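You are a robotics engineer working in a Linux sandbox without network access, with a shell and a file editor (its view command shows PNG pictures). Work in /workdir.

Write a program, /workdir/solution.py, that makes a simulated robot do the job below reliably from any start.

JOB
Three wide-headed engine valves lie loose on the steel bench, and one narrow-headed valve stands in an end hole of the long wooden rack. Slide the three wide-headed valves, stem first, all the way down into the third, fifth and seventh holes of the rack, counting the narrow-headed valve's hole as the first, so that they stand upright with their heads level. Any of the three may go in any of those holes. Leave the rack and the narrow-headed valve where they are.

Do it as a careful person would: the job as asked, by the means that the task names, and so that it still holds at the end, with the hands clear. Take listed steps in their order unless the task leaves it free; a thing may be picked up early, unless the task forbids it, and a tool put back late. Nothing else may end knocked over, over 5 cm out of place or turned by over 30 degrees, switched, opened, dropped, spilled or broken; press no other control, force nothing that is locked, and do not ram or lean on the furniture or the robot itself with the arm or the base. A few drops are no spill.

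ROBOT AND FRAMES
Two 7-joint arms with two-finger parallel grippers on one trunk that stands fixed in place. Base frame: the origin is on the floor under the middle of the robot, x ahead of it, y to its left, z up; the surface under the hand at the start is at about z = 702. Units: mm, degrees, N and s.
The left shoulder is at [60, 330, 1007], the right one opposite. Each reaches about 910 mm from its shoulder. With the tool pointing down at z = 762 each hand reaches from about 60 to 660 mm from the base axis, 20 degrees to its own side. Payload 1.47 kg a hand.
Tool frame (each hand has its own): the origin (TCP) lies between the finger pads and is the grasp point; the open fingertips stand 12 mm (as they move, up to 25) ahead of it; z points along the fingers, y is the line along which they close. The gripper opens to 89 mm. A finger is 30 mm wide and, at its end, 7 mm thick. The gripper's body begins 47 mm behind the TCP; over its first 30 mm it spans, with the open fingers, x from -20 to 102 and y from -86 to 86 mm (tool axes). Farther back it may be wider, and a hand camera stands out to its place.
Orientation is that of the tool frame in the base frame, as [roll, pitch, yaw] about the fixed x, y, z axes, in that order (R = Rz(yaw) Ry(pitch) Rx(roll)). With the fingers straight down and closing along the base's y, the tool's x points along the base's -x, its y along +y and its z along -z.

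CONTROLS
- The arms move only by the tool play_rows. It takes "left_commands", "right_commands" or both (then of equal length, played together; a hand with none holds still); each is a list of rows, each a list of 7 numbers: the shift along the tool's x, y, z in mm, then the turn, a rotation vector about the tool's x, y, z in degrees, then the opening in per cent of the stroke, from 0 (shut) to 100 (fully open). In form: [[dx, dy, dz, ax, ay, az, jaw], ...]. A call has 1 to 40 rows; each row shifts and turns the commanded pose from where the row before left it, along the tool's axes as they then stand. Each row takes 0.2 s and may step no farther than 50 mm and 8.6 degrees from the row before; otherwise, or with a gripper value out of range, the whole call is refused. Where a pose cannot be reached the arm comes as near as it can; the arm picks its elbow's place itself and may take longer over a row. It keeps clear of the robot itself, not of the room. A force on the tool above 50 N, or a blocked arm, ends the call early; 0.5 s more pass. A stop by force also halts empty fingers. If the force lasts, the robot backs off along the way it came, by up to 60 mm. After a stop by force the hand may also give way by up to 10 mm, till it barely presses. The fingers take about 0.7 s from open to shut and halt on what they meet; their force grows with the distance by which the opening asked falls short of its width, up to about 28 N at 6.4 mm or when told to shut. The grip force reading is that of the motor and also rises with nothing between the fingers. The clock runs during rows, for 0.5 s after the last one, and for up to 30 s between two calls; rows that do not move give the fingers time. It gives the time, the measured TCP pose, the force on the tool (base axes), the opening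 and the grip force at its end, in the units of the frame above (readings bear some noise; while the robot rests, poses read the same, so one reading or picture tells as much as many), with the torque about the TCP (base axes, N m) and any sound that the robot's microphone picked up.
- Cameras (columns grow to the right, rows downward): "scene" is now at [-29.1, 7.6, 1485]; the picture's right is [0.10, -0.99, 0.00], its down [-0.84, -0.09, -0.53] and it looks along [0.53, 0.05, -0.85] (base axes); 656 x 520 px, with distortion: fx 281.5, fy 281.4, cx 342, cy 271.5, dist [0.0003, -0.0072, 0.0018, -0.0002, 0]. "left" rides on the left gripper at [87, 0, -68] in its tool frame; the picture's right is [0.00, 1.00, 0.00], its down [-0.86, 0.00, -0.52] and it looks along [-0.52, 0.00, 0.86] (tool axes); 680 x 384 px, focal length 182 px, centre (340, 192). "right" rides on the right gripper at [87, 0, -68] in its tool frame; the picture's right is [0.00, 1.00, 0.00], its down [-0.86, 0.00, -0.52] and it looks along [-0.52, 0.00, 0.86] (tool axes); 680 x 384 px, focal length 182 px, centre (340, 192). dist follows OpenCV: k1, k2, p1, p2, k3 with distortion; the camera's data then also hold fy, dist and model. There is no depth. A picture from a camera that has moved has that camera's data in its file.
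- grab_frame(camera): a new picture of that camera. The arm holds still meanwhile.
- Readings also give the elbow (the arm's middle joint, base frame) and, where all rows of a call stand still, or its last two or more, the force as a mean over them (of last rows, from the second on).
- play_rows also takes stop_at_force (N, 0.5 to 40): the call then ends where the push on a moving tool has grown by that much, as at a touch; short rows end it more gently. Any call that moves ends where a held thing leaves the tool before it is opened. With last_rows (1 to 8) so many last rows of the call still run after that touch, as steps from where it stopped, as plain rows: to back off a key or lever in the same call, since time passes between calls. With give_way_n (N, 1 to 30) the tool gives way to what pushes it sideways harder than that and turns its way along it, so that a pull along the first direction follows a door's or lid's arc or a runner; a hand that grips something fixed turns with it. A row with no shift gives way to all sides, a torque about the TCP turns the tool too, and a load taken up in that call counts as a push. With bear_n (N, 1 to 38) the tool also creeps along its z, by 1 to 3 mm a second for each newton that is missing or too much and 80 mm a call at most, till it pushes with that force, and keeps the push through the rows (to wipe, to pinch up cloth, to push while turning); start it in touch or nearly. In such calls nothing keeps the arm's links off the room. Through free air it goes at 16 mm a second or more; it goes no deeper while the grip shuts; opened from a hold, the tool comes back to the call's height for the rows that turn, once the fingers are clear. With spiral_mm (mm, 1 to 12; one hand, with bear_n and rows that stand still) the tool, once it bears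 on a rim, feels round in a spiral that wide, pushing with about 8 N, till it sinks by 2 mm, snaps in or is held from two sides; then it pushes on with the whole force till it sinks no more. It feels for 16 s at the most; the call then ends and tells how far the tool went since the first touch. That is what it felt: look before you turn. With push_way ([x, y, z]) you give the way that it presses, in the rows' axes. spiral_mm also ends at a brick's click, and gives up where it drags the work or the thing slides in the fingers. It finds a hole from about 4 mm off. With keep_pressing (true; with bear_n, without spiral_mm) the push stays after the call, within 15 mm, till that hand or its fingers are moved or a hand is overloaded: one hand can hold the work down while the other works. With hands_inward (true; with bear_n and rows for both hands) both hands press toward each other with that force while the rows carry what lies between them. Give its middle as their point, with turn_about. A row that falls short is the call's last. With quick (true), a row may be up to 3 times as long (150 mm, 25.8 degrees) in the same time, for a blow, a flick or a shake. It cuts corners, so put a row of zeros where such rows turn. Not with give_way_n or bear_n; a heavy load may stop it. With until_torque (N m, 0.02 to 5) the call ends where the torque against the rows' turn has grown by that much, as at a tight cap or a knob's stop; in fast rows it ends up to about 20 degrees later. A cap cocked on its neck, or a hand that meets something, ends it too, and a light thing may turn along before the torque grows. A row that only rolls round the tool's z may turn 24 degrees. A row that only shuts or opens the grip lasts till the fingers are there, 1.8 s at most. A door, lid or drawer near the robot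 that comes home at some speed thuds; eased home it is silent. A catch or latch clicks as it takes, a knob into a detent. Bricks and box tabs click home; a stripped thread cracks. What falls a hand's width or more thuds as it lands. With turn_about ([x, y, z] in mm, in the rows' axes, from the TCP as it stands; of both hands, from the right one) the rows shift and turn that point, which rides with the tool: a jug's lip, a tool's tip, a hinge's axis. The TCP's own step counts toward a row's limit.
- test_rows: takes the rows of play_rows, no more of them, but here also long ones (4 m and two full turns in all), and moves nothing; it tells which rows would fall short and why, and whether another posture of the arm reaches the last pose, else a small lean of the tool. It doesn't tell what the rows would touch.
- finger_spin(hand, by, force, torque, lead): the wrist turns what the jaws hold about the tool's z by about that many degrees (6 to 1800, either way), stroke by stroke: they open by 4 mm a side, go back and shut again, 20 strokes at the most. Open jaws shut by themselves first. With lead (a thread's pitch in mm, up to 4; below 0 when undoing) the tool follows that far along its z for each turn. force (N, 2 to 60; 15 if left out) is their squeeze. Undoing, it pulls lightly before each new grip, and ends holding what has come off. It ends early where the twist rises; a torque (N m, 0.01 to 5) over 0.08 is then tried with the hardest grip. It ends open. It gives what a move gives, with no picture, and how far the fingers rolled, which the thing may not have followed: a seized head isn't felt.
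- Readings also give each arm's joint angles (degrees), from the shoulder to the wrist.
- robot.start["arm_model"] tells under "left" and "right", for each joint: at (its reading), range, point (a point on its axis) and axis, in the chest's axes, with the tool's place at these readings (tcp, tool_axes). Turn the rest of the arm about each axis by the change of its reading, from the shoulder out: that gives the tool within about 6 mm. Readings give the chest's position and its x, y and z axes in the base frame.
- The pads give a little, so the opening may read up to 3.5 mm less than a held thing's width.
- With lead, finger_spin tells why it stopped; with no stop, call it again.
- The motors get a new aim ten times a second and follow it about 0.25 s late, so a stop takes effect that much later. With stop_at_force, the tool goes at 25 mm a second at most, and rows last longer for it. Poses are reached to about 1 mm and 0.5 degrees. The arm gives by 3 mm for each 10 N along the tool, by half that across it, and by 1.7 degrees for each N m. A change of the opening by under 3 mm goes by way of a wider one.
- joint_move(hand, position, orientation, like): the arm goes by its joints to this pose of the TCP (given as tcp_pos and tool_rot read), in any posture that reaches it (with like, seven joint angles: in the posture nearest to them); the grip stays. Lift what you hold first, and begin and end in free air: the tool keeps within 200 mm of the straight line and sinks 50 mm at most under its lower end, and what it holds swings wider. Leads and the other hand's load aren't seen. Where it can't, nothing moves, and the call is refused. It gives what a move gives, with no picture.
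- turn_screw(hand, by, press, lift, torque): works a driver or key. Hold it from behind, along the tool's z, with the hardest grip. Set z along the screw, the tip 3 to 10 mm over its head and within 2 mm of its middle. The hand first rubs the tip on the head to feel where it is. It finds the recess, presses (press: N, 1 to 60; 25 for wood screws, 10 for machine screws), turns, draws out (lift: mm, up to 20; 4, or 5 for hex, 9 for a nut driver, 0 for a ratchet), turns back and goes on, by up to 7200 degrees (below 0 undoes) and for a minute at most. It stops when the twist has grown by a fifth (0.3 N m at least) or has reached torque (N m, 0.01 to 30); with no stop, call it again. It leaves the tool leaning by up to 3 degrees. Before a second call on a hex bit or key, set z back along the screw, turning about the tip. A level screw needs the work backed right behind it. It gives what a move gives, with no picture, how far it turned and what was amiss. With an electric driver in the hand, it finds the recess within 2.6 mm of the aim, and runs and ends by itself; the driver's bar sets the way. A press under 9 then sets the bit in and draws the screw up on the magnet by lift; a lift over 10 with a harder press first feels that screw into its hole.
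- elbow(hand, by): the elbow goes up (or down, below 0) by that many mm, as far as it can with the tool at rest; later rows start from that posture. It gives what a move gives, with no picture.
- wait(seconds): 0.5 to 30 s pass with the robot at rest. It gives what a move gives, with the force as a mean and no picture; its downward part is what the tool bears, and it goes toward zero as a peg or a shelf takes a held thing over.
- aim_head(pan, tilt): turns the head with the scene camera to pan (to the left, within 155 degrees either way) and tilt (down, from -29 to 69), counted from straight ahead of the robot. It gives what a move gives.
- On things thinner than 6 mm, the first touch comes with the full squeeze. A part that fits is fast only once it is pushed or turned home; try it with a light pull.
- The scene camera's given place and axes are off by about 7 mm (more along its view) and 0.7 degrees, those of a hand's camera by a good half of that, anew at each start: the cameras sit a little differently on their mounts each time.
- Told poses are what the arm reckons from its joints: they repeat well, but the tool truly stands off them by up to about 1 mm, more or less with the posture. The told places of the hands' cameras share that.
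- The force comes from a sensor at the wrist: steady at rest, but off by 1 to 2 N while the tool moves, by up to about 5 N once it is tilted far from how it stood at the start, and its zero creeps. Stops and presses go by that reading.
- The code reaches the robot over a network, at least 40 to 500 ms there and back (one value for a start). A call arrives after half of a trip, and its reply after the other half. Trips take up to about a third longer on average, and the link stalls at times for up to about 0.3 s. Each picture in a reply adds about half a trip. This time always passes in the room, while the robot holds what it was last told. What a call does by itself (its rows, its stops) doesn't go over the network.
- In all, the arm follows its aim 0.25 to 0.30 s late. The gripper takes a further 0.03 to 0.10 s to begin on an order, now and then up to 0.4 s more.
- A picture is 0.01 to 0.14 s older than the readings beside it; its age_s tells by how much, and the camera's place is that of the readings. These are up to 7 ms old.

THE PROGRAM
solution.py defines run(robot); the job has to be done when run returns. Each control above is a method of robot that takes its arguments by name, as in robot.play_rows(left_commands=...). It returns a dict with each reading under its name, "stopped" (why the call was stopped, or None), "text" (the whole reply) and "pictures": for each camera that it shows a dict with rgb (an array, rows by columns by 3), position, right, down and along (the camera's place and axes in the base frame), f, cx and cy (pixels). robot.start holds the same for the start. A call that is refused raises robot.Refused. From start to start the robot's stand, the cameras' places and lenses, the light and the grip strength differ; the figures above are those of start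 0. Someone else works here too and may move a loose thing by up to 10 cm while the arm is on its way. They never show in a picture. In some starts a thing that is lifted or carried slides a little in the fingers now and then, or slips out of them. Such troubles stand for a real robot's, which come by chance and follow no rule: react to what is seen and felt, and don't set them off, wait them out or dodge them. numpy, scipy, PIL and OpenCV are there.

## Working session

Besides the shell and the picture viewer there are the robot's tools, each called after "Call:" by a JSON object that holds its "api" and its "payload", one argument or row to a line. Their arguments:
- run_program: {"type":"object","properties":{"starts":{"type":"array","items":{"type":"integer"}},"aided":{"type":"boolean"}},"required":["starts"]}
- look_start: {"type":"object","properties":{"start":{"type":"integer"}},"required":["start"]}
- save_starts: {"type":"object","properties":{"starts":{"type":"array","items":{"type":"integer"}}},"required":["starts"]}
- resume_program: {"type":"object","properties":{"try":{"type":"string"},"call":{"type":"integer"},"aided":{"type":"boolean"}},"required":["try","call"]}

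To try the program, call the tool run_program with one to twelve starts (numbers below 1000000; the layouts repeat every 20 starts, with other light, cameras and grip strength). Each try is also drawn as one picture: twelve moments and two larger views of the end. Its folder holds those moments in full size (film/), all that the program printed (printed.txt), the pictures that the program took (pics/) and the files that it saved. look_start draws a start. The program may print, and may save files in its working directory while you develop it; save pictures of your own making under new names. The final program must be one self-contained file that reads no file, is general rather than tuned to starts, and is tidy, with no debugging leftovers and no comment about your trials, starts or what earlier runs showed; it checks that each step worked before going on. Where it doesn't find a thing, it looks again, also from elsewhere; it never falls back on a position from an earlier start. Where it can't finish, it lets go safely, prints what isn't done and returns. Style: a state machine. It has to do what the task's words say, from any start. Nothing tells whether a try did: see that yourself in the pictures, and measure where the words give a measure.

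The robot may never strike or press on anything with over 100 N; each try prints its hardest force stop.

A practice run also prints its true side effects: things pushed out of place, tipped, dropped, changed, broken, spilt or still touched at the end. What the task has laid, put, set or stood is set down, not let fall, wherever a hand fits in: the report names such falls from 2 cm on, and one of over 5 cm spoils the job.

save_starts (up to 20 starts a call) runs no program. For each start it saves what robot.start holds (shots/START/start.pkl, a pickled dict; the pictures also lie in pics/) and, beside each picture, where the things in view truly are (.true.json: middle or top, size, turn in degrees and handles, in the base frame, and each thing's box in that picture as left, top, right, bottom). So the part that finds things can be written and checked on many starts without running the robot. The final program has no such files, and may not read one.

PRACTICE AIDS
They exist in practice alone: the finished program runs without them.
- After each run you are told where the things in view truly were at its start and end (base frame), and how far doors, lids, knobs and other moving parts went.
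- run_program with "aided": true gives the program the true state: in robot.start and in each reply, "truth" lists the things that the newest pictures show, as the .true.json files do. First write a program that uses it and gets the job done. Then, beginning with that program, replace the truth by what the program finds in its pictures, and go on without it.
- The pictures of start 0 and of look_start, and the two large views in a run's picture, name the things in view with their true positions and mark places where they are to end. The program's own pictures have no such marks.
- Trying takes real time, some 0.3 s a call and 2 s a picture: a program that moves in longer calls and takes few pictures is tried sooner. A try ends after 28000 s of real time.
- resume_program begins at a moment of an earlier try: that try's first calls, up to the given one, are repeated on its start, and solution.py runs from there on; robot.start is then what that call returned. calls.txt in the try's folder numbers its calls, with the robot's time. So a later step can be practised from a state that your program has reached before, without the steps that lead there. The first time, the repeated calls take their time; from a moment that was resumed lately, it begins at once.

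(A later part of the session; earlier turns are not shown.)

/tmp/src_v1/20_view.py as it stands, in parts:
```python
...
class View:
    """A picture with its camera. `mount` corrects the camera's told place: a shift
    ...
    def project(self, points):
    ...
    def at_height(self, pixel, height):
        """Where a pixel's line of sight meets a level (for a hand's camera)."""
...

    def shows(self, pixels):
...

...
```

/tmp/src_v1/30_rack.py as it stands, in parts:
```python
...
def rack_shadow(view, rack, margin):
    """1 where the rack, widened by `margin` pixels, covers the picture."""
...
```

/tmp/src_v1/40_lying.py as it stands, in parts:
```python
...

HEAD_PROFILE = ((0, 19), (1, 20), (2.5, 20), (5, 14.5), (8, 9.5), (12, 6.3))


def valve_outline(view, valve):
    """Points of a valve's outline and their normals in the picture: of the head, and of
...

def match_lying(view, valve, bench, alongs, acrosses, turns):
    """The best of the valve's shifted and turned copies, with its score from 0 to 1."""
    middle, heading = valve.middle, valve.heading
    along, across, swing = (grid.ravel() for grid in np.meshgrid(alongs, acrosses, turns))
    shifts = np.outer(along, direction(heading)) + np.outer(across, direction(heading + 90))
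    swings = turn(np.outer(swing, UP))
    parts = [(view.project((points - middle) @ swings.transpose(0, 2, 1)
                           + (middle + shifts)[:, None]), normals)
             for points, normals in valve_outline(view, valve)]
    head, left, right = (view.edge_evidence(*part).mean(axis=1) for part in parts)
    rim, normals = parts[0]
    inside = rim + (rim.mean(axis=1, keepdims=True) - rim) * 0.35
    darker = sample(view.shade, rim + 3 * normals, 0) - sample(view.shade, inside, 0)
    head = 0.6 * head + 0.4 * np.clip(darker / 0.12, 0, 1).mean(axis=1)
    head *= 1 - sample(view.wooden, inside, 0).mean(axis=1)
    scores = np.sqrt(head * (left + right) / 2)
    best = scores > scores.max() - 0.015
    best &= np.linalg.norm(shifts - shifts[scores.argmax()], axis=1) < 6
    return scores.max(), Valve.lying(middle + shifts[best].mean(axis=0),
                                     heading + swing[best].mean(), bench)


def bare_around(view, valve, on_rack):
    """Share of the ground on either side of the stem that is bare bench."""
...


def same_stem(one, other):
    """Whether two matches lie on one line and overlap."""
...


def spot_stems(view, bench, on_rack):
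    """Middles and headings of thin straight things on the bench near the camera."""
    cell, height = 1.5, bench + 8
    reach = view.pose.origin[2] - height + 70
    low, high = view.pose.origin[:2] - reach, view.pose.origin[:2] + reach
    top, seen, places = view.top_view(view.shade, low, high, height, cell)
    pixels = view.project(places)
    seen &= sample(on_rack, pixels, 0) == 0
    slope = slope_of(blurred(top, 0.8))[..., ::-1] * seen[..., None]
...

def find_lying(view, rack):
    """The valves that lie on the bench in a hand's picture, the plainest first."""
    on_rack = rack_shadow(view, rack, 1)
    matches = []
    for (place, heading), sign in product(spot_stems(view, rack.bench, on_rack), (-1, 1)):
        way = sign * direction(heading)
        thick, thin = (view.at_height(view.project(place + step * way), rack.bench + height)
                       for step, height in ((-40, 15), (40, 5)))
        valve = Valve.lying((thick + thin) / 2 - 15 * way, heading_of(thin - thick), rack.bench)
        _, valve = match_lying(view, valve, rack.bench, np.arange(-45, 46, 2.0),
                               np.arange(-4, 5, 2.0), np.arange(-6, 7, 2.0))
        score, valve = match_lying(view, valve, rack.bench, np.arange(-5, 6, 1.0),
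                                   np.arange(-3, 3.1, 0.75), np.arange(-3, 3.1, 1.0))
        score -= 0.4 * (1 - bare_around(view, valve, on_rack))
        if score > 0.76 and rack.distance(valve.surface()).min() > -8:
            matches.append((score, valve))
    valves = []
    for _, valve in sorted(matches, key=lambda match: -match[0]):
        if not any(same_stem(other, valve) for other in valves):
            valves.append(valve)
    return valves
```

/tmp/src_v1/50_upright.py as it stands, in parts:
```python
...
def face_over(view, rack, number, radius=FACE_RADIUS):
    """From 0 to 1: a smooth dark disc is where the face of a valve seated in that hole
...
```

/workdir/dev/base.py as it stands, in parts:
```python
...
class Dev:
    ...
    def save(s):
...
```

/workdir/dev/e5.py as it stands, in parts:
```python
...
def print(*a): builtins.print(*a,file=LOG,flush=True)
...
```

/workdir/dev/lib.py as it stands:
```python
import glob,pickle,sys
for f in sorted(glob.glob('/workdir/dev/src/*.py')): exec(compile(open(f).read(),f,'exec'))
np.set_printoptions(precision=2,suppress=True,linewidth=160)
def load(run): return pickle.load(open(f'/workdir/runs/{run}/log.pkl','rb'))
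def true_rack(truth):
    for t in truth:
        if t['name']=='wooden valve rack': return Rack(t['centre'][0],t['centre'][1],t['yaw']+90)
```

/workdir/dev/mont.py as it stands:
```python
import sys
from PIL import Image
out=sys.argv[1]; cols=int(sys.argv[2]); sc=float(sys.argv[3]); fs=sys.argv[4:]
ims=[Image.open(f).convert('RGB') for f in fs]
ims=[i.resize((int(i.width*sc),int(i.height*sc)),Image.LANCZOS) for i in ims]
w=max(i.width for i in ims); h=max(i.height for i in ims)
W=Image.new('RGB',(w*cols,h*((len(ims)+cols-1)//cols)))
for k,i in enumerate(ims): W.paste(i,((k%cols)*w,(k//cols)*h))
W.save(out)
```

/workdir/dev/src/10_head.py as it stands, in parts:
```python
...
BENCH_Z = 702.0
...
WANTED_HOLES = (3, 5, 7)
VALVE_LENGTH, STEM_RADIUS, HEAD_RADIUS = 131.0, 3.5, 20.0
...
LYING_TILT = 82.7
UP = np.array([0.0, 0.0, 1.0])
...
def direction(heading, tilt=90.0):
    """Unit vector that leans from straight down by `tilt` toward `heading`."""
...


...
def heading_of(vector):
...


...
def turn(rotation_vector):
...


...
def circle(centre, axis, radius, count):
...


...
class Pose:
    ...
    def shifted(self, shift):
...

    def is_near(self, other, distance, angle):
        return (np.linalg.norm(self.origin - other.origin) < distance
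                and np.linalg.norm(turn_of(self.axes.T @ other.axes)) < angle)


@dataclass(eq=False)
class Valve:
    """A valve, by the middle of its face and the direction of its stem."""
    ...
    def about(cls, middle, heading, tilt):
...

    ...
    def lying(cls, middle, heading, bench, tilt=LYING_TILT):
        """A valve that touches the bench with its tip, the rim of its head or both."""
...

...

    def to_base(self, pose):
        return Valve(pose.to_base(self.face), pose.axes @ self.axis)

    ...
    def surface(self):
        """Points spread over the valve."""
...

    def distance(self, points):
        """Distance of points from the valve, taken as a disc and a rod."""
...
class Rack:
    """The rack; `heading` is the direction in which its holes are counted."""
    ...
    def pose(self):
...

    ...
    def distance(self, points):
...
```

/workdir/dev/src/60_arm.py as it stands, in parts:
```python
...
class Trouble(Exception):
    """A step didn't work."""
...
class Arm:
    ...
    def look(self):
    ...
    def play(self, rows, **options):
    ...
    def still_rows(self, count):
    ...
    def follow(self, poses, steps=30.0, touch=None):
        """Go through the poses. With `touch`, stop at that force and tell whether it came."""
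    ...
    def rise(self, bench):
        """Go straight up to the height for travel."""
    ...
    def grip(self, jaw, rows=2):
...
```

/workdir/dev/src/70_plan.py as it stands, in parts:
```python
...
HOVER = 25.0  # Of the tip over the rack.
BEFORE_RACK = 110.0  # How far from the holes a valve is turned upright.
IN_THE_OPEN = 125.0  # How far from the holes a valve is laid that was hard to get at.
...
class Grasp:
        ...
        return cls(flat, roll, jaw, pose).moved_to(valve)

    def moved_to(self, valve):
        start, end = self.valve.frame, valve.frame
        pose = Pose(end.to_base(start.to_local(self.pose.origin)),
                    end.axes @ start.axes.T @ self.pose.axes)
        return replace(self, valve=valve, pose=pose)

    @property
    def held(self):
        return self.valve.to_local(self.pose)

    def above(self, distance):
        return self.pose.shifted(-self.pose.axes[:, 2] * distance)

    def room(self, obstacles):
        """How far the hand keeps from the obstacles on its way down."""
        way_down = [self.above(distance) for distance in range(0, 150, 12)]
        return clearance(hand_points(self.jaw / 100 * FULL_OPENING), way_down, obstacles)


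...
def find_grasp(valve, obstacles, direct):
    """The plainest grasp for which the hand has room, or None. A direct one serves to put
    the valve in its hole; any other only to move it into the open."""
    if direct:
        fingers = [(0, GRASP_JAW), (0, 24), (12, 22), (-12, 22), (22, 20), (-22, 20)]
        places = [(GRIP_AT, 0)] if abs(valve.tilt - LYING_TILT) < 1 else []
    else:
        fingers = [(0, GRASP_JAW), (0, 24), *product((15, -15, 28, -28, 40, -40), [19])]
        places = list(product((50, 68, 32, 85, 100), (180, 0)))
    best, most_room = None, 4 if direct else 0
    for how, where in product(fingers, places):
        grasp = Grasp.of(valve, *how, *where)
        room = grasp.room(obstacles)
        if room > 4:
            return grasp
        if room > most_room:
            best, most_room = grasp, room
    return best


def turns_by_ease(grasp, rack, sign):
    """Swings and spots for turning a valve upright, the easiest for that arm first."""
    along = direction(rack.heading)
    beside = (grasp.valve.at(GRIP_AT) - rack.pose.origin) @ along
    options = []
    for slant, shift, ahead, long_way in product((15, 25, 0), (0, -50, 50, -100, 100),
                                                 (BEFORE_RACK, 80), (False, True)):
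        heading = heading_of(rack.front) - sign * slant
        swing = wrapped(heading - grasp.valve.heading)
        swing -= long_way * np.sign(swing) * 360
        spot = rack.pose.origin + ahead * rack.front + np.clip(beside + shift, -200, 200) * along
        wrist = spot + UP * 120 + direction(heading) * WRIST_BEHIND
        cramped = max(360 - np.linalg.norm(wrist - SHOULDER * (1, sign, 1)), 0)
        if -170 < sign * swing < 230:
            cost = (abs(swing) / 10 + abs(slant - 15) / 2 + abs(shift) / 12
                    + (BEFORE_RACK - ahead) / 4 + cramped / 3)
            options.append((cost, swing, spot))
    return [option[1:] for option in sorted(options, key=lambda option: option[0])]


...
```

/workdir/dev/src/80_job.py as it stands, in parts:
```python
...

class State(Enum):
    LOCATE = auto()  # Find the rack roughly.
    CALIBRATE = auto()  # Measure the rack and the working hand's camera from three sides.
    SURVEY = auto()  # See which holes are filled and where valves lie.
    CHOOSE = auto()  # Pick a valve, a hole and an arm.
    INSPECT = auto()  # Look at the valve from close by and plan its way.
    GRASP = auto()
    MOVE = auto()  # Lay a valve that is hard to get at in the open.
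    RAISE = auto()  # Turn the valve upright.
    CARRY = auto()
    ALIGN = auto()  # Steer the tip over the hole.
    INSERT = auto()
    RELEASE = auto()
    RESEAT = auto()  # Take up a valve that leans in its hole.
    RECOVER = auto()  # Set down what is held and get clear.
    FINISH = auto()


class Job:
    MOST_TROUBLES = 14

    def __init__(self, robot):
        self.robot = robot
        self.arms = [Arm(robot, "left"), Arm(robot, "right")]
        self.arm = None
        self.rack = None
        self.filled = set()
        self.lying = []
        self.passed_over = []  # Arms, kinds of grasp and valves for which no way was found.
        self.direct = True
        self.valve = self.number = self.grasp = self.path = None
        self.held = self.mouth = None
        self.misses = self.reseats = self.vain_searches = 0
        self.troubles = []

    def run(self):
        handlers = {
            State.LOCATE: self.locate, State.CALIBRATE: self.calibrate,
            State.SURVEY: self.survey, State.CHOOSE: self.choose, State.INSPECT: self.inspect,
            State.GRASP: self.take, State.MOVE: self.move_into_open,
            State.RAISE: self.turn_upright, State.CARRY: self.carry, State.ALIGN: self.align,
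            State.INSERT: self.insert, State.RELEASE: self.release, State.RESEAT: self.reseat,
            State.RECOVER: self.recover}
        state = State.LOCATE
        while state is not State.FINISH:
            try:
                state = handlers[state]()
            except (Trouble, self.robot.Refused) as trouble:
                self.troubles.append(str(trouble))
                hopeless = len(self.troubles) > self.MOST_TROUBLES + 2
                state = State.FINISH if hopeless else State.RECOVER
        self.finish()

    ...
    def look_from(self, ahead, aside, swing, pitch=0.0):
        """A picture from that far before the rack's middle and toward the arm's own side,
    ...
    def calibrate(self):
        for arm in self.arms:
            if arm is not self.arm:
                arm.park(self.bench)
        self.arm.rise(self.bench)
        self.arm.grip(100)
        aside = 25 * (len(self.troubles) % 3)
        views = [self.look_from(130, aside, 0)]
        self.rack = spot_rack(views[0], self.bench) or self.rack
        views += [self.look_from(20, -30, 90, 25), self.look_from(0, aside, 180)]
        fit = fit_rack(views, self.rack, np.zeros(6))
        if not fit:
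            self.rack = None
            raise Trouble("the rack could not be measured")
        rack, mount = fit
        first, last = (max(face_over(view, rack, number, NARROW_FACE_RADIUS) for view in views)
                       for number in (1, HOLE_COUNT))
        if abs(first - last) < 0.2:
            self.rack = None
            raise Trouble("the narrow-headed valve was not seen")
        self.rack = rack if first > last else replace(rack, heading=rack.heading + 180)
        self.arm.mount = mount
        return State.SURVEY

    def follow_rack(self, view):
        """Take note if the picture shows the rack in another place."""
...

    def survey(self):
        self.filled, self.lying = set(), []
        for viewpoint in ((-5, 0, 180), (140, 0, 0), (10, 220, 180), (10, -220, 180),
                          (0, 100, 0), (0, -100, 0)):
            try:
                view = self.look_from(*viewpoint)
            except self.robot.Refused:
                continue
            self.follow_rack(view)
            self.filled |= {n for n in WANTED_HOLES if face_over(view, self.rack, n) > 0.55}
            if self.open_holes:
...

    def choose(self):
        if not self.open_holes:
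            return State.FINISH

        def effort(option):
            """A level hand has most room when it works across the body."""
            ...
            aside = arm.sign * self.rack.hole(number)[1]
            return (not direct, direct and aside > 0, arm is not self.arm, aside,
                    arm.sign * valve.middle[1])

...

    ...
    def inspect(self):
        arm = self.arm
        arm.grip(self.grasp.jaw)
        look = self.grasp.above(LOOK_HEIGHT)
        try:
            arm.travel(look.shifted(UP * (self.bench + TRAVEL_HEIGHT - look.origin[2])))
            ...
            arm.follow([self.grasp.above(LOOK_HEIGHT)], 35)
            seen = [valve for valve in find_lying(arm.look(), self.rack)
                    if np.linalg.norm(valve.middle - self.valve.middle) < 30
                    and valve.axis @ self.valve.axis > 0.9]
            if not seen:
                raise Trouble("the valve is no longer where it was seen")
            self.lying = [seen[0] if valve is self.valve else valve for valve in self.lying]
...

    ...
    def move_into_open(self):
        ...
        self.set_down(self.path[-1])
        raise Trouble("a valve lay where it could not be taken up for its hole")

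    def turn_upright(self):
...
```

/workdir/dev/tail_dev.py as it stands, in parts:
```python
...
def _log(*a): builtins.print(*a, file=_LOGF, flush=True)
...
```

```bash
cd /workdir/dev; cat > /tmp/a.py <<'E'
exec(open('/workdir/dev/lib.py').read())
from PIL import Image
L=load('011_start3')
for i in (9,10): Image.fromarray(L[i]['pic']['rgb']).save(f'/tmp/a{i}.png')
for i in range(len(L)):
    print(i,L[i]['tag'],[(t['centre'],t['tilt']) for t in L[i]['reply']['truth'] if t['name']=='inlet valve']) if i in (6,7,8,9,10,63,len(L)-1,len(L)-2) else 0
Image.fromarray(L[-2]['pic']['rgb']).save(f'/tmp/a11.png')
Image.fromarray(L[-1]['pic']['rgb']).save(f'/tmp/a12.png')
L=load('011_start6')
for i in (10,11,31,32): Image.fromarray(L[i]['pic']['rgb']).save(f'/tmp/b{i}.png')
for i in (10,11,31,32,33,34): print(i,L[i]['tag'],[(t['centre'],t['tilt']) for t in L[i]['reply']['truth'] if t['name']=='inlet valve'])
E
python3 /tmp/a.py; python3 mont.py /tmp/m.png 2 1 /tmp/a9.png /tmp/a10.png /tmp/a11.png /tmp/a12.png /tmp/b10.png /tmp/b11.png /tmp/b31.png /tmp/b32.png
```

```text
6 take [([354.0, 67.0, 714.0], 83), ([354.0, -53.0, 714.0], 83), ([354.0, -173.0, 714.0], 83)]
7 survey [([354.0, 67.0, 714.0], 83), ([354.0, -53.0, 714.0], 83), ([258.0, -215.0, 714.0], 83)]
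8 survey [([354.0, 67.0, 714.0], 83), ([354.0, -53.0, 714.0], 83), ([258.0, -215.0, 714.0], 83)]
9 survey [([354.0, 67.0, 714.0], 83), ([354.0, -53.0, 714.0], 83), ([258.0, -215.0, 714.0], 83)]
10 inspect [([354.0, 67.0, 714.0], 83), ([354.0, -53.0, 714.0], 83), ([258.0, -215.0, 714.0], 83)]
63 survey [([354.0, 67.0, 714.0], 83), ([337.0, -50.0, 714.0], 83), ([258.0, -215.0, 714.0], 83)]
194 survey [([274.0, 134.0, 714.0], 83), ([416.0, -69.0, 738.0], 60), ([258.0, -215.0, 714.0], 83)]
195 inspect [([274.0, 134.0, 714.0], 83), ([416.0, -69.0, 738.0], 60), ([258.0, -215.0, 714.0], 83)]
10 survey [([354.0, 67.0, 714.0], 83), ([354.0, -53.0, 714.0], 83), ([391.0, -78.0, 738.0], 60)]
11 inspect [([354.0, 67.0, 714.0], 83), ([354.0, -53.0, 714.0], 83), ([391.0, -78.0, 738.0], 60)]
31 take [([354.0, 67.0, 714.0], 83), ([358.0, -53.0, 714.0], 83), ([391.0, -78.0, 738.0], 60)]
32 survey [([354.0, 67.0, 714.0], 83), ([148.0, -246.0, 60.0], 135), ([393.0, -76.0, 738.0], 60)]
33 survey [([354.0, 67.0, 714.0], 83), ([148.0, -246.0, 60.0], 135), ([393.0, -76.0, 738.0], 60)]
34 survey [([354.0, 67.0, 714.0], 83), ([148.0, -246.0, 60.0], 135), ([393.0, -76.0, 738.0], 60)]
```

View /tmp/m.png

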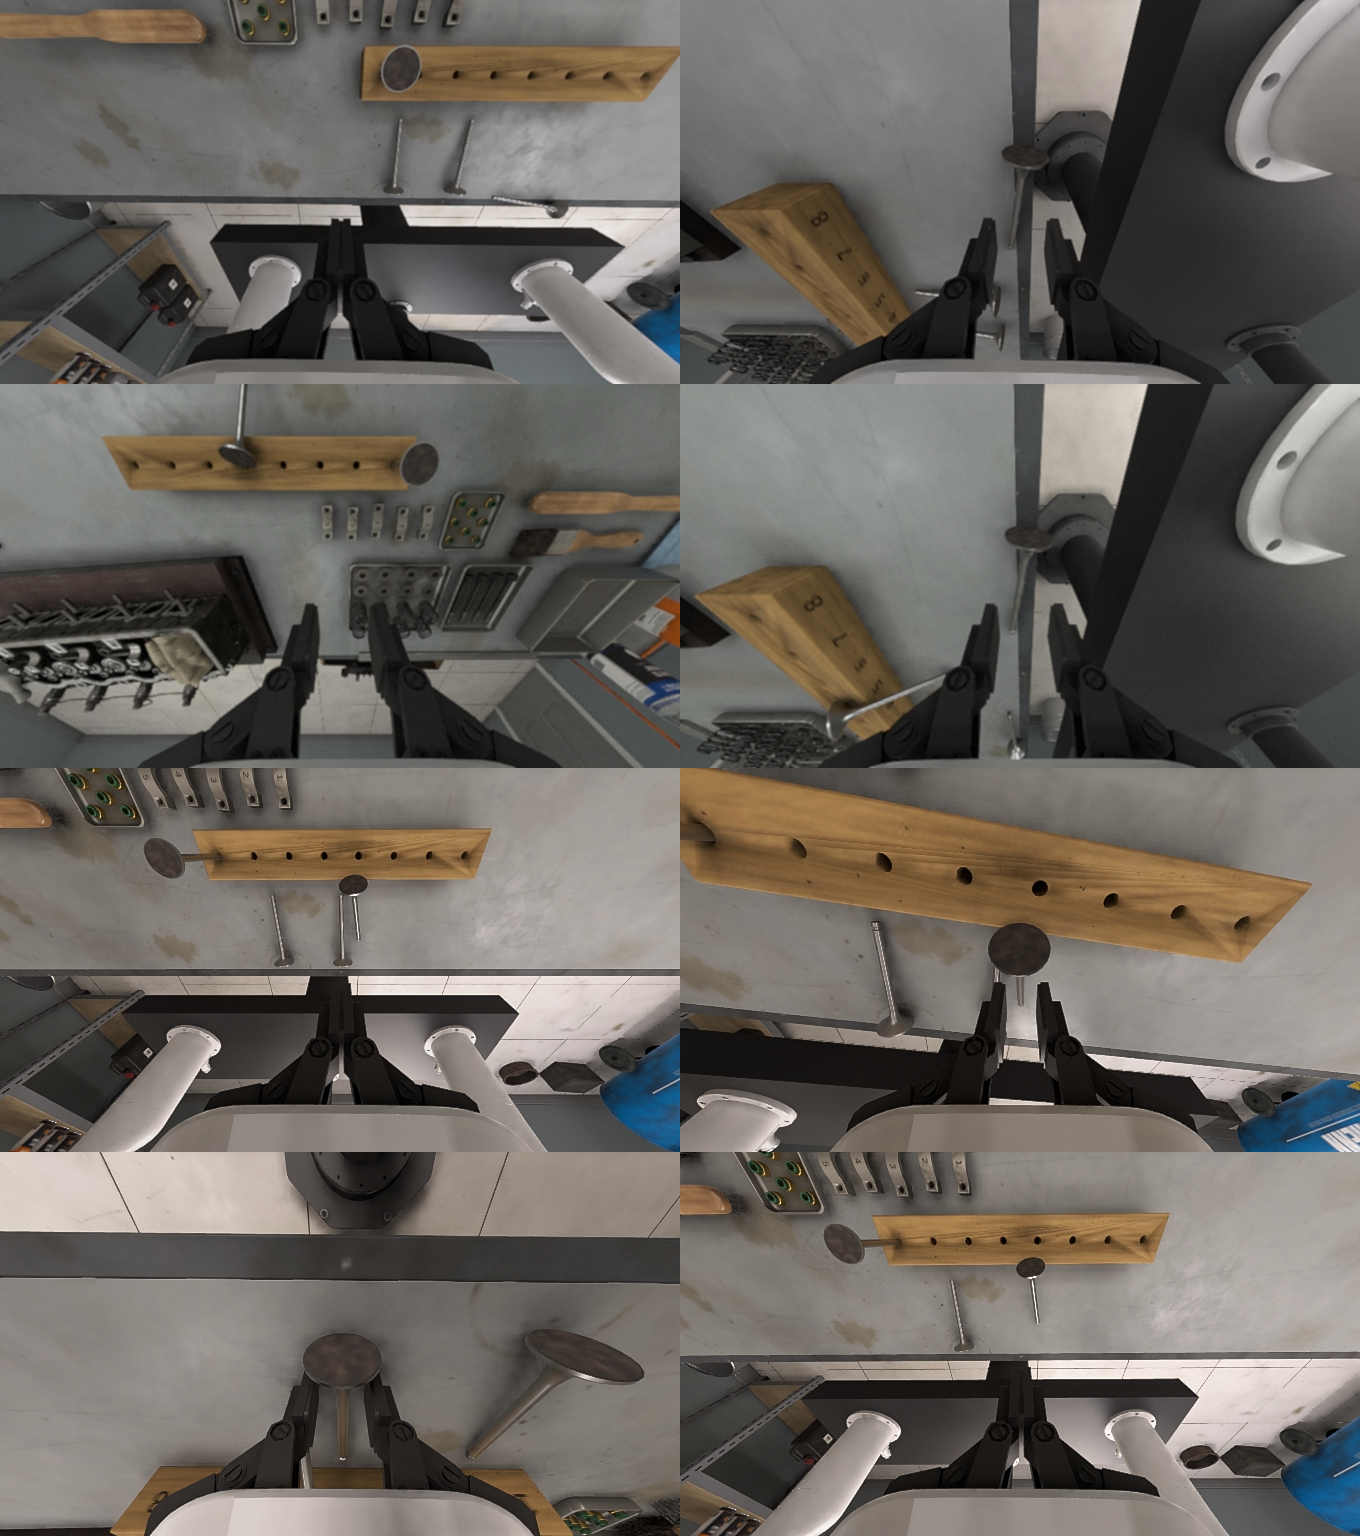

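```bash
cd /workdir/dev
cat > mk_set.py <<'E'
# collects survey/inspect pictures with truth into /workdir/dev/loose.pkl
exec(open('/workdir/dev/lib.py').read())
import os
S=[]
for d in sorted(glob.glob('/workdir/runs/*_start*')):
    run=os.path.basename(d)
    if int(run[:3])<8 or int(run[:3])==9 or not os.path.exists(d+'/log.pkl'): continue
    L=load(run); seen=set()
    for i,e in enumerate(L):
        if e['tag'] not in('survey','inspect') or 'truth' not in e['reply']: continue
        vs=[(tuple(t['centre']),t['tilt']) for t in e['reply']['truth'] if t['name']=='inlet valve' and 700<t['centre'][2]<770]
        key=(tuple(np.round(np.array(e['pic']['position'])/25)),tuple(sorted((round(c[0]/12),round(c[1]/12)) for c,_ in vs)))
        if key in seen: continue
        seen.add(key)
        S.append(dict(run=run,i=i,tag=e['tag'],pic=e['pic'],mount=e['mount'],rack=e['rack'],opening=e['state'][e['cam']+'_opening'],valves=vs))
pickle.dump(S,open('/workdir/dev/loose.pkl','wb')); print(len(S))
E
python3 mk_set.py
cat > t_loose.py <<'E'
exec(open('/workdir/dev/lib.py').read())
import time
from multiprocessing import Pool
S=pickle.load(open('/workdir/dev/loose.pkl','rb'))
if len(sys.argv)>1: S=[s for s in S if s['run'].startswith(tuple(sys.argv[1].split(',')))]
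def one(s):
    v=View(s['pic'],s['mount'],s['opening']); rack=Rack(*s['rack']); t=time.process_time()
    F=find_lying(v,rack); t=time.process_time()-t
    out=[]
    for c,tilt in s['valves']:
        c=np.array(c); px=v.project(c)
        ring=v.project(c+65*circle(np.zeros(3),UP,1,8))
        vis=v.shows(ring).mean()>0.8 and np.linalg.norm((c-v.pose.origin)[:2])<v.pose.origin[2]-702+30
        m=[f for f in F if np.linalg.norm(f.middle-c)<12]
        out.append(('hit' if m else 'MISS' if vis else 'hidden',c,tilt,m and (np.linalg.norm(m[0].middle-c),m[0].tilt)))
    for f in F:
        if not any(np.linalg.norm(f.middle-np.array(c))<12 for c,_ in s['valves']): out.append(('FALSE',f.middle,round(f.tilt),round(f.heading)))
    return out,t
if __name__=='__main__':
    R=Pool(2).map(one,S)
    import collections
    print(collections.Counter(o[0] for r,_ in R for o in r),'time',np.mean([t for _,t in R]))
    print('err',np.percentile([o[3][0] for r,_ in R for o in r if o[0]=='hit'],[50,90,100]))
    for s,(r,_) in zip(S,R):
        bad=[f'{o[0]} {np.round(o[1]).astype(int)} t{o[2]:.0f}' for o in r if o[0] in('MISS','FALSE') or o[0]=='hit' and abs(o[3][1]-o[2])>4]
        if bad: print(s['run'],s['i'],s['tag'],np.round(s['pic']['position']).astype(int),'|',' ; '.join(bad))
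E
OMP_NUM_THREADS=1 timeout 570 python3 t_loose.py | cut -c1-170
```

```text
159
Counter({'hit': 200, 'hidden': 98, 'MISS': 31, 'FALSE': 9}) time 2.5928788928993707
err [2.2  3.54 6.62]
011_start3 7 survey [ 485  -53 1034] | MISS [ 258 -215  714] t83
011_start3 34 inspect [240 -59 870] | MISS [ 258 -215  714] t83
011_start3 86 survey [ 484  -54 1034] | MISS [416 -69 738] t60 ; MISS [ 258 -215  714] t83
011_start3 87 survey [ 341  -53 1034] | MISS [416 -69 738] t60
011_start3 88 survey [ 470  166 1035] | MISS [416 -69 738] t60
011_start3 89 survey [ 470 -273 1034] | MISS [416 -69 738] t60
011_start3 134 survey [ 486  -52 1035] | MISS [274 134 714] t83 ; MISS [416 -69 738] t60 ; MISS [ 258 -215  714] t83
011_start3 135 survey [ 342  -52 1034] | MISS [416 -69 738] t60
011_start3 136 survey [ 472 -272 1035] | MISS [416 -69 738] t60
011_start3 137 survey [ 469  167 1034] | MISS [416 -69 738] t60
011_start6 8 inspect [462 -62 872] | MISS [354 -53 714] t83
011_start6 10 survey [ 486  -51 1034] | MISS [391 -78 738] t60 ; FALSE [383 -81 713] t83
011_start6 26 survey [ 342  -51 1035] | MISS [391 -78 738] t60
011_start6 27 survey [ 469  170 1035] | MISS [391 -78 738] t60
011_start6 28 survey [ 471 -271 1034] | MISS [358 -53 714] t83 ; MISS [391 -78 738] t60 ; FALSE [387 -56 713] t83
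011_start6 32 survey [ 485  -51 1035] | MISS [393 -76 738] t60 ; FALSE [385 -77 713] t83
011_start6 33 survey [ 341  -51 1035] | MISS [393 -76 738] t60
011_start6 34 survey [ 470  169 1035] | MISS [393 -76 738] t60 ; FALSE [391 -98 713] t83
011_start6 39 survey [ 471 -270 1035] | MISS [354  67 714] t83 ; MISS [393 -76 738] t60 ; FALSE [390 -55 713] t83 ; FALSE [ 201 -642  713] t83
011_start6 92 survey [ 484  -51 1034] | MISS [393 -76 738] t60 ; FALSE [384 -79 712] t83
011_start6 93 survey [ 340  -52 1033] | MISS [393 -76 738] t60
011_start6 94 survey [ 470 -271 1033] | MISS [336  58 714] t83 ; MISS [393 -76 738] t60 ; FALSE [388 -54 712] t83
011_start6 113 survey [ 470  168 1034] | MISS [393 -76 738] t60 ; FALSE [390 -97 713] t83
011_start6 150 inspect [435 118 871] | MISS [393 -76 738] t60
011_start6 152 inspect [275   0 842] | MISS [336  58 714] t83
```

```bash
cd /workdir/dev; python3 - <<'E'
p='src/40_lying.py'; s=open(p).read()
s=s.replace('''HEAD_PROFILE = ((0, 19), (1, 20), (2.5, 20), (5, 14.5), (8, 9.5), (12, 6.3))
''','''HEAD_PROFILE = ((0, 19), (1, 20), (2.5, 20), (5, 14.5), (8, 9.5), (12, 6.3))
LEANING_TILTS = (60.0, 54.0, 48.0, 42.0)  # Head on the rack's top, or stem on its edge.
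PLAIN, DOUBTFUL = 0.76, 0.55  # Scores of a match.
''')
a=s.index('def match_lying'); b=s.index('    swings = turn(')
s=s[:a]+'''def match_lying(view, valve, bench, way, alongs, acrosses, turns):
    """The best of the valve's copies that are turned and shifted along and across `way`,
    with its score from 0 to 1."""
    middle = valve.middle
    along, across, swing = (grid.ravel() for grid in np.meshgrid(alongs, acrosses, turns))
    shifts = np.outer(along, way) + np.outer(across, np.cross(UP, way))
'''+s[b:]
s=s.replace('''                                     heading + swing[best].mean(), bench)''','''                                     valve.heading + swing[best].mean(), bench, valve.tilt)''')
a=s.index('def find_lying')
s=s[:a]+'''def valve_in_line(view, place, way, bench, tilt):
    """A valve of that tilt whose stem shows on the line from `place` along `way`."""
    normal = np.cross(way, place - view.pose.origin)
    heading = min(heading_of(way) + np.arange(-60, 61),
                  key=lambda heading: abs(direction(heading, tilt) @ normal))
    tip = view.at_height(view.project(place + 50 * way), bench + STEM_RADIUS)
    return Valve.lying(tip - direction(heading, tilt) * VALVE_LENGTH / 2, heading, bench, tilt)


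def find_lying(view, rack, expected=None):
    """Scores and places of valves that lie on the bench or lean on the rack in a hand's
    picture, the plainest first. `expected` is one that is known to lie about there."""
    on_rack = rack_shadow(view, rack, 1)
    guesses = [(expected, direction(expected.heading), 10)] if expected else []
    for (place, heading), sign in product(spot_stems(view, rack.bench, on_rack), (-1, 1)):
        way = sign * direction(heading)
        for tilt in (LYING_TILT, *LEANING_TILTS):
            valve = valve_in_line(view, place, way, rack.bench, tilt)
            if tilt == LYING_TILT or rack.distance(valve.face) < 55:
                guesses.append((valve, way, 45))
    matches = []
    for valve, way, reach in guesses:
        _, valve = match_lying(view, valve, rack.bench, way, np.arange(-reach, reach + 1, 2.0),
                               np.arange(-4, 5, 2.0), np.arange(-6, 7, 2.0))
        score, valve = match_lying(view, valve, rack.bench, way, np.arange(-5, 6, 1.0),
                                   np.arange(-3, 3.1, 0.75), np.arange(-3, 3.1, 1.0))
        score -= 0.4 * (1 - bare_around(view, valve, on_rack))
        gap = rack.distance(valve.surface()).min()
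        if score > DOUBTFUL and gap > -8 and (valve.lies_flat or gap < 9):
            matches.append((score, valve))
    found = []
    for score, valve in sorted(matches, key=lambda match: -match[0]):
        if not any(same_in_view(view, valve, other) for _, other in found):
            found.append((score, valve))
    return found
'''
s=s.replace('''def spot_stems(''','''def same_in_view(view, one, other):
    """Whether two matches show on one line and overlap in the picture."""
    level = [Valve.about((face + tip) / 2, heading_of(tip - face), 90) for face, tip in
             ([view.at_height(view.project(end), BENCH_Z) for end in (valve.face, valve.tip)]
              for valve in (one, other))]
    return same_stem(*level)


def spot_stems(''')
open(p,'w').write(s)
p='src/10_head.py'; s=open(p).read()
s=s.replace('''    @property
    def frame(self):''','''    @property
    def lies_flat(self):
        return abs(self.tilt - LYING_TILT) < 1

    @property
    def frame(self):''')
open(p,'w').write(s)
p='src/70_plan.py'; s=open(p).read()
s=s.replace("if abs(valve.tilt - LYING_TILT) < 1 else","if valve.lies_flat else")
open(p,'w').write(s)
E
cat > t_loose.py <<'E'
exec(open('/workdir/dev/lib.py').read())
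import time
from multiprocessing import Pool
S=pickle.load(open('/workdir/dev/loose.pkl','rb'))
if len(sys.argv)>1: S=[s for s in S if s['run'].startswith(tuple(sys.argv[1].split(',')))]
def one(s):
    v=View(s['pic'],s['mount'],s['opening']); rack=Rack(*s['rack']); t=time.process_time()
    F=find_lying(v,rack); t=time.process_time()-t
    out=[]
    for c,tilt in s['valves']:
        c=np.array(c); px=v.project(c)
        ring=v.project(c+65*circle(np.zeros(3),UP,1,8))
        vis=v.shows(ring).mean()>0.8 and np.linalg.norm((c-v.pose.origin)[:2])<v.pose.origin[2]-702+30
        m=[f for f in F if np.linalg.norm(f[1].middle-c)<12]
        out.append((('hit' if m[0][0]>PLAIN else 'weak') if m else 'MISS' if vis else 'hidden',c,tilt,m and (np.linalg.norm(m[0][1].middle-c),m[0][1].tilt,m[0][0])))
    for sc,f in F:
        if not any(np.linalg.norm(f.middle-np.array(c))<12 for c,_ in s['valves']): out.append(('FALSE' if sc>PLAIN else 'false',f.middle,round(f.tilt),(0,0,sc)))
    return out,t
if __name__=='__main__':
    R=Pool(2).map(one,S)
    import collections
    print(collections.Counter(o[0] for r,_ in R for o in r),'time',np.mean([t for _,t in R]))
    print('err',np.percentile([o[3][0] for r,_ in R for o in r if o[0]=='hit'],[50,90,100]))
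    for s,(r,_) in zip(S,R):
        bad=[f'{o[0]} {np.round(o[1]).astype(int)} t{o[2]:.0f}'+(f' s{o[3][2]:.2f}' if o[3] else '')+(f' as t{o[3][1]:.0f} e{o[3][0]:.0f}' if o[0]=='hit' else '') for o in r if o[0] in('MISS','FALSE','weak') or o[0]=='false' and o[3][2]>0.64 or o[0]=='hit' and (o[2]<80 or o[3][1]<80)]
        if bad: print(s['run'],s['i'],s['tag'][0],np.round(s['pic']['position']).astype(int),'|',' ; '.join(bad))
E
OMP_NUM_THREADS=1 timeout 570 python3 t_loose.py | cut -c1-210
```

```text
Counter({'hit': 230, 'false': 132, 'hidden': 61, 'weak': 34, 'MISS': 4, 'FALSE': 1}) time 2.8068679317169827
err [ 2.25  3.82 10.02]
008_start1 4 s [ 491   48 1034] | false [ 250 -187  713] t83 s0.66
008_start1 12 s [ 490   49 1034] | false [248 211 713] t83 s0.68
008_start1 21 s [ 490   48 1034] | false [247 211 713] t83 s0.71 ; false [ 250 -187  713] t83 s0.70
008_start1 30 s [ 490   48 1034] | false [248 412 713] t83 s0.73
008_start4 4 s [ 490   47 1033] | false [241 124 713] t83 s0.71
008_start4 18 i [352 124 870] | weak [404 167 714] t83 s0.76
008_start4 25 s [ 490   47 1034] | false [ 249 -194  713] t83 s0.71
008_start4 30 s [ 490 -173 1033] | false [ 248 -345  713] t83 s0.65
008_start4 32 s [ 532  -52 1034] | false [530 315 713] t83 s0.75
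008_start4 40 s [ 492   43 1034] | false [ 249 -197  713] t83 s0.71 ; false [247 407 713] t83 s0.69
010_start0 20 s [ 485  -52 1035] | false [481 165 714] t83 s0.65
010_start2 37 s [ 484   -1 1034] | false [482 218 714] t83 s0.66
010_start5 4 s [ 483   -1 1035] | false [481 216 713] t83 s0.64
010_start5 12 s [ 484   -2 1035] | false [477 216 713] t83 s0.68
010_start5 20 s [ 483   -2 1034] | false [481 215 713] t83 s0.64
010_start5 32 s [ 483   -2 1035] | false [481 220 714] t83 s0.64
010_start7 37 s [ 533   49 1035] | false [247 214 713] t83 s0.65
010_start8 4 s [ 484   -2 1035] | false [479 216 713] t83 s0.70
010_start8 12 s [ 485   -2 1034] | false [480 217 713] t83 s0.70
010_start8 20 s [ 484   -2 1035] | false [481 216 713] t83 s0.69
010_start8 32 s [ 484   -1 1035] | false [480 218 714] t83 s0.66
010_start9 4 s [ 484  -53 1035] | false [480 167 713] t83 s0.71
010_start9 29 s [ 487  -51 1036] | false [481 173 715] t83 s0.67
011_start1 21 s [ 535   49 1034] | false [250 212 714] t83 s0.65
011_start1 50 s [ 536   48 1034] | false [ 277 -189  713] t83 s0.73
011_start3 7 s [ 485  -53 1034] | weak [ 258 -215  714] t83 s0.71
011_start3 8 s [ 341  -53 1035] | weak [ 258 -215  714] t83 s0.64
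011_start3 10 i [ 250 -332  872] | weak [ 258 -215  714] t83 s0.68
011_start3 14 i [ 242 -338  870] | weak [ 258 -215  714] t83 s0.70
011_start3 34 i [240 -59 870] | weak [ 258 -215  714] t83 s0.69
011_start3 63 s [ 485  -54 1034] | false [ 249 -342  713] t83 s0.68
011_start3 64 i [ 250 -330  871] | weak [ 258 -215  714] t83 s0.71
011_start3 66 s [ 341  -54 1034] | weak [ 258 -215  714] t83 s0.63
011_start3 84 i [ 434 -119  871] | weak [ 258 -215  714] t83 s0.71
011_start3 86 s [ 484  -54 1034] | hit [416 -69 738] t60 s0.98 as t60 e3 ; weak [ 258 -215  714] t83 s0.73 ; false [ 247 -342  713] t83 s0.71
011_start3 87 s [ 341  -53 1034] | weak [416 -69 738] t60 s0.72 ; weak [ 258 -215  714] t83 s0.64
011_start3 88 s [ 470  166 1035] | hit [416 -69 738] t60 s0.90 as t60 e4
011_start3 89 s [ 470 -273 1034] | hit [416 -69 738] t60 s0.95 as t60 e2 ; weak [ 258 -215  714] t83 s0.58
011_start3 90 s [ 481   46 1034] | hit [416 -69 738] t60 s0.77 as t60 e4
011_start3 91 i [ 248 -334  870] | weak [ 258 -215  714] t83 s0.68
011_start3 123 s [ 484 -151 1034] | hit [416 -69 738] t60 s0.77 as t60 e3 ; false [478 226 713] t83 s0.74
011_start3 134 s [ 486  -52 1035] | weak [274 134 714] t83 s0.68 ; hit [416 -69 738] t60 s0.99 as t60 e4 ; weak [ 258 -215  714] t83 s0.72
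011_start3 135 s [ 342  -52 1034] | weak [274 134 714] t83 s0.64 ; weak [416 -69 738] t60 s0.76 ; false [ 264 -192  713] t83 s0.66
011_start3 136 s [ 472 -272 1035] | hit [416 -69 738] t60 s0.96 as t60 e3 ; weak [ 258 -215  714] t83 s0.58
011_start3 137 s [ 469  167 1034] | weak [274 134 714] t83 s0.63 ; hit [416 -69 738] t60 s0.91 as t60 e5 ; weak [ 258 -215  714] t83 s0.75 ; false [257 260 713] t83 s0.65
011_start3 138 s [ 482 -152 1035] | hit [416 -69 738] t60 s0.78 as t60 e4 ; false [478 227 713] t83 s0.75
011_start3 139 s [ 481   48 1034] | weak [416 -69 738] t60 s0.74
011_start6 4 s [ 485  -50 1035] | false [478 165 713] t83 s0.67
011_start6 7 s [ 485  -51 1035] | false [479 166 713] t83 s0.71
011_start6 8 i [462 -62 872] | MISS [354 -53 714] t83
011_start6 10 s [ 486  -51 1034] | hit [391 -78 738] t60 s0.96 as t60 e2
011_start6 13 i [483   5 865] | hit [391 -78 738] t60 s0.85 as t60 e2
011_start6 15 i [490 -25 871] | hit [391 -78 738] t60 s0.79 as t60 e2
011_start6 17 i [501 -93 870] | hit [391 -78 738] t60 s0.76 as t60 e2
011_start6 26 s [ 342  -51 1035] | hit [391 -78 738] t60 s0.94 as t60 e1
011_start6 27 s [ 469  170 1035] | hit [391 -78 738] t60 s0.98 as t60 e1
011_start6 28 s [ 471 -271 1034] | MISS [358 -53 714] t83 ; hit [391 -78 738] t60 s0.91 as t60 e4 ; false [ 202 -641  713] t83 s0.67 ; false [ 216 -507  713] t83 s0.65
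011_start6 29 s [ 481   49 1035] | weak [391 -78 738] t60 s0.64 ; false [723  72 713] t83 s0.74
011_start6 32 s [ 485  -51 1035] | hit [393 -76 738] t60 s1.00 as t60 e2 ; false [479 166 713] t83 s0.68
011_start6 33 s [ 341  -51 1035] | hit [393 -76 738] t60 s0.95 as t60 e1
011_start6 34 s [ 470  169 1035] | hit [393 -76 738] t60 s0.99 as t60 e2
011_start6 35 i [ 494 -159  871] | weak [393 -76 738] t60 s0.73
011_start6 39 s [ 471 -270 1035] | hit [393 -76 738] t60 s1.00 as t60 e3 ; FALSE [ 201 -642  713] t83 s0.79
011_start6 45 s [ 481   49 1035] | weak [393 -76 738] t60 s0.67
011_start6 51 i [504 -98 871] | hit [393 -76 738] t60 s0.82 as t60 e2
011_start6 60 i [474  33 871] | weak [393 -76 738] t60 s0.66
011_start6 78 i [460  56 865] | weak [393 -76 738] t60 s0.66
011_start6 83 i [240  65 872] | hit [393 -76 738] t60 s0.78 as t60 e2
011_start6 92 s [ 484  -51 1034] | hit [393 -76 738] t60 s1.00 as t60 e2
011_start6 93 s [ 340  -52 1033] | hit [393 -76 738] t60 s0.89 as t60 e3
011_start6 94 s [ 470 -271 1033] | MISS [336  58 714] t83 ; hit [393 -76 738] t60 s0.99 as t60 e4
011_start6 96 i [473  32 869] | weak [393 -76 738] t60 s0.66
011_start6 104 i [459  54 863] | weak [393 -76 738] t60 s0.66
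011_start6 113 s [ 470  168 1034] | hit [393 -76 738] t60 s0.99 as t60 e2
011_start6 114 i [ 501 -131  871] | weak [336  58 714] t83 s0.72 ; weak [393 -76 738] t60 s0.67
011_start6 123 i [ 495 -159  872] | weak [336  58 714] t83 s0.70 ; weak [393 -76 738] t60 s0.70
011_start6 132 i [505 -97 870] | hit [393 -76 738] t60 s0.80 as t60 e3
011_start6 150 i [435 118 871] | hit [393 -76 738] t60 s0.84 as t60 e3
011_start6 152 i [275   0 842] | MISS [336  58 714] t83 ; hit [393 -76 738] t60 s0.84 as t60 e10
011_start6 162 s [ 481   49 1035] | weak [393 -76 738] t60 s0.67
```

```bash
cd /workdir/dev; python3 - <<'E'
p='src/10_head.py'; s=open(p).read()
s=s.replace('''    def to_base(self, pose):
        return Valve(''','''    def is_near(self, other, distance, angle):
        return (np.linalg.norm(self.middle - other.middle) < distance
                and self.axis @ other.axis > np.cos(np.radians(angle)))

    def to_base(self, pose):
        return Valve(''')
open(p,'w').write(s)
p='src/70_plan.py'; s=open(p).read()
s=s.replace("BEFORE_RACK = 110.0","BEFORE_RACK = 85.0").replace("(BEFORE_RACK, 80), (False","(BEFORE_RACK, 115), (False").replace("+ (BEFORE_RACK - ahead) / 4","+ (ahead - BEFORE_RACK) / 4")
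open(p,'w').write(s)
p='src/80_job.py'; s=open(p).read()
a=s.index('    def survey(self):'); b=s.index('    def choose(self):')
s=s[:a]+'''    def doubts(self, valve):
        return sum(same_stem(valve, other) for other in self.doubted)

    def survey(self):
        self.surveys += 1
        self.filled, self.lying, glimpsed = set(), [], []
        for viewpoint in ((-5, 0, 180), (140, 0, 0), (10, 220, 180), (10, -220, 180),
                          (0, 100, 0), (0, -100, 0)):
            try:
                view = self.look_from(*viewpoint)
            except self.robot.Refused:
                continue
            self.follow_rack(view)
            self.filled |= {n for n in WANTED_HOLES if face_over(view, self.rack, n) > 0.55}
            found = find_lying(view, self.rack) if self.open_holes else []
            for score, valve in found:
                seen_twice = any(valve.is_near(other, 12, 8) for other in glimpsed)
                if ((score > PLAIN or seen_twice)
                        and not any(same_stem(valve, known) for known in self.lying)):
                    self.lying.append(valve)
            glimpsed += [valve for _, valve in found]
            if sum(not self.doubts(valve) for valve in self.lying) >= len(self.open_holes):
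                break
        return State.CHOOSE if self.open_holes and self.surveys < MOST_SURVEYS else State.FINISH

'''+s[b:]
s=s.replace('''        if not self.open_holes:
            return State.FINISH

        def effort''','''        def effort''')
s=s.replace('''            return (not direct, direct and aside > 0, arm is not self.arm, aside,
                    arm.sign * valve.middle[1])''','''            return (self.doubts(valve), not direct, direct and aside > 0, arm is not self.arm,
                    aside, arm.sign * valve.middle[1])''')
s=s.replace('''            seen = [valve for valve in find_lying(arm.look(), self.rack)
                    if np.linalg.norm(valve.middle - self.valve.middle) < 30
                    and valve.axis @ self.valve.axis > 0.9]
            if not seen:
''','''            seen = [valve for _, valve in find_lying(arm.look(), self.rack, self.valve)
                    if valve.is_near(self.valve, 30, 28)]
            if not seen:
                self.doubted.append(self.valve)
''')
s=s.replace('''        raise Trouble("a valve lay where it could not be taken up for its hole")
''','''        self.arm.rise(self.bench)
        return State.SURVEY
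''')
s=s.replace('''        arm.grip(self.grasp.jaw)
        arm.follow([arm.pose.shifted(-arm''','''        arm.grip(self.grasp.jaw)
        self.held = None
        arm.follow([arm.pose.shifted(-arm''')
s=s.replace('''        self.direct = True
''','''        self.doubted = []  # Valves that a closer look did not bear out.
        self.direct = True
''')
s=s.replace("self.misses = self.reseats = self.vain_searches = 0","self.misses = self.reseats = self.surveys = self.vain_searches = 0")
s=s.replace('''class Job:
    MOST_TROUBLES = 14

''','''class Job:
''').replace("self.MOST_TROUBLES","MOST_TROUBLES")
s=s.replace('''class State(Enum):''','''MOST_TROUBLES, MOST_SURVEYS = 14, 24


class State(Enum):''')
open(p,'w').write(s)
E
cat > x_drop.py <<'E'

# ---- stress: let the valve go late in the turn
import random
_rng = random.Random()
_drops = [0]
def _turn(self):
    arm = self.arm
    if _drops[0] < N_DROPS:
        _drops[0] += 1
        k = len(self.path) - _rng.randint(6, 11)
        rows = arm.rows(self.path, 30, 8.4)
        k += len(rows) - len(self.path)
        arm.play(rows[:k] + [r[:6] + [14] for r in rows[k:k + 3]])
        arm.play(arm.still_rows(5))
        _log('   INDUCED at', len(rows) - k, 'from the end; opening', arm.opening, 'tcp', arm.pose.origin)
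        if not arm.holds: raise Trouble('induced')
        arm.follow(self.path[-1:])
    else:
        arm.follow(self.path)
    return State.CARRY
Job.turn_upright = _turn
N_DROPS = 7
E
./build.sh dev x_drop.py
```

```text
1556 ../solution.py
```

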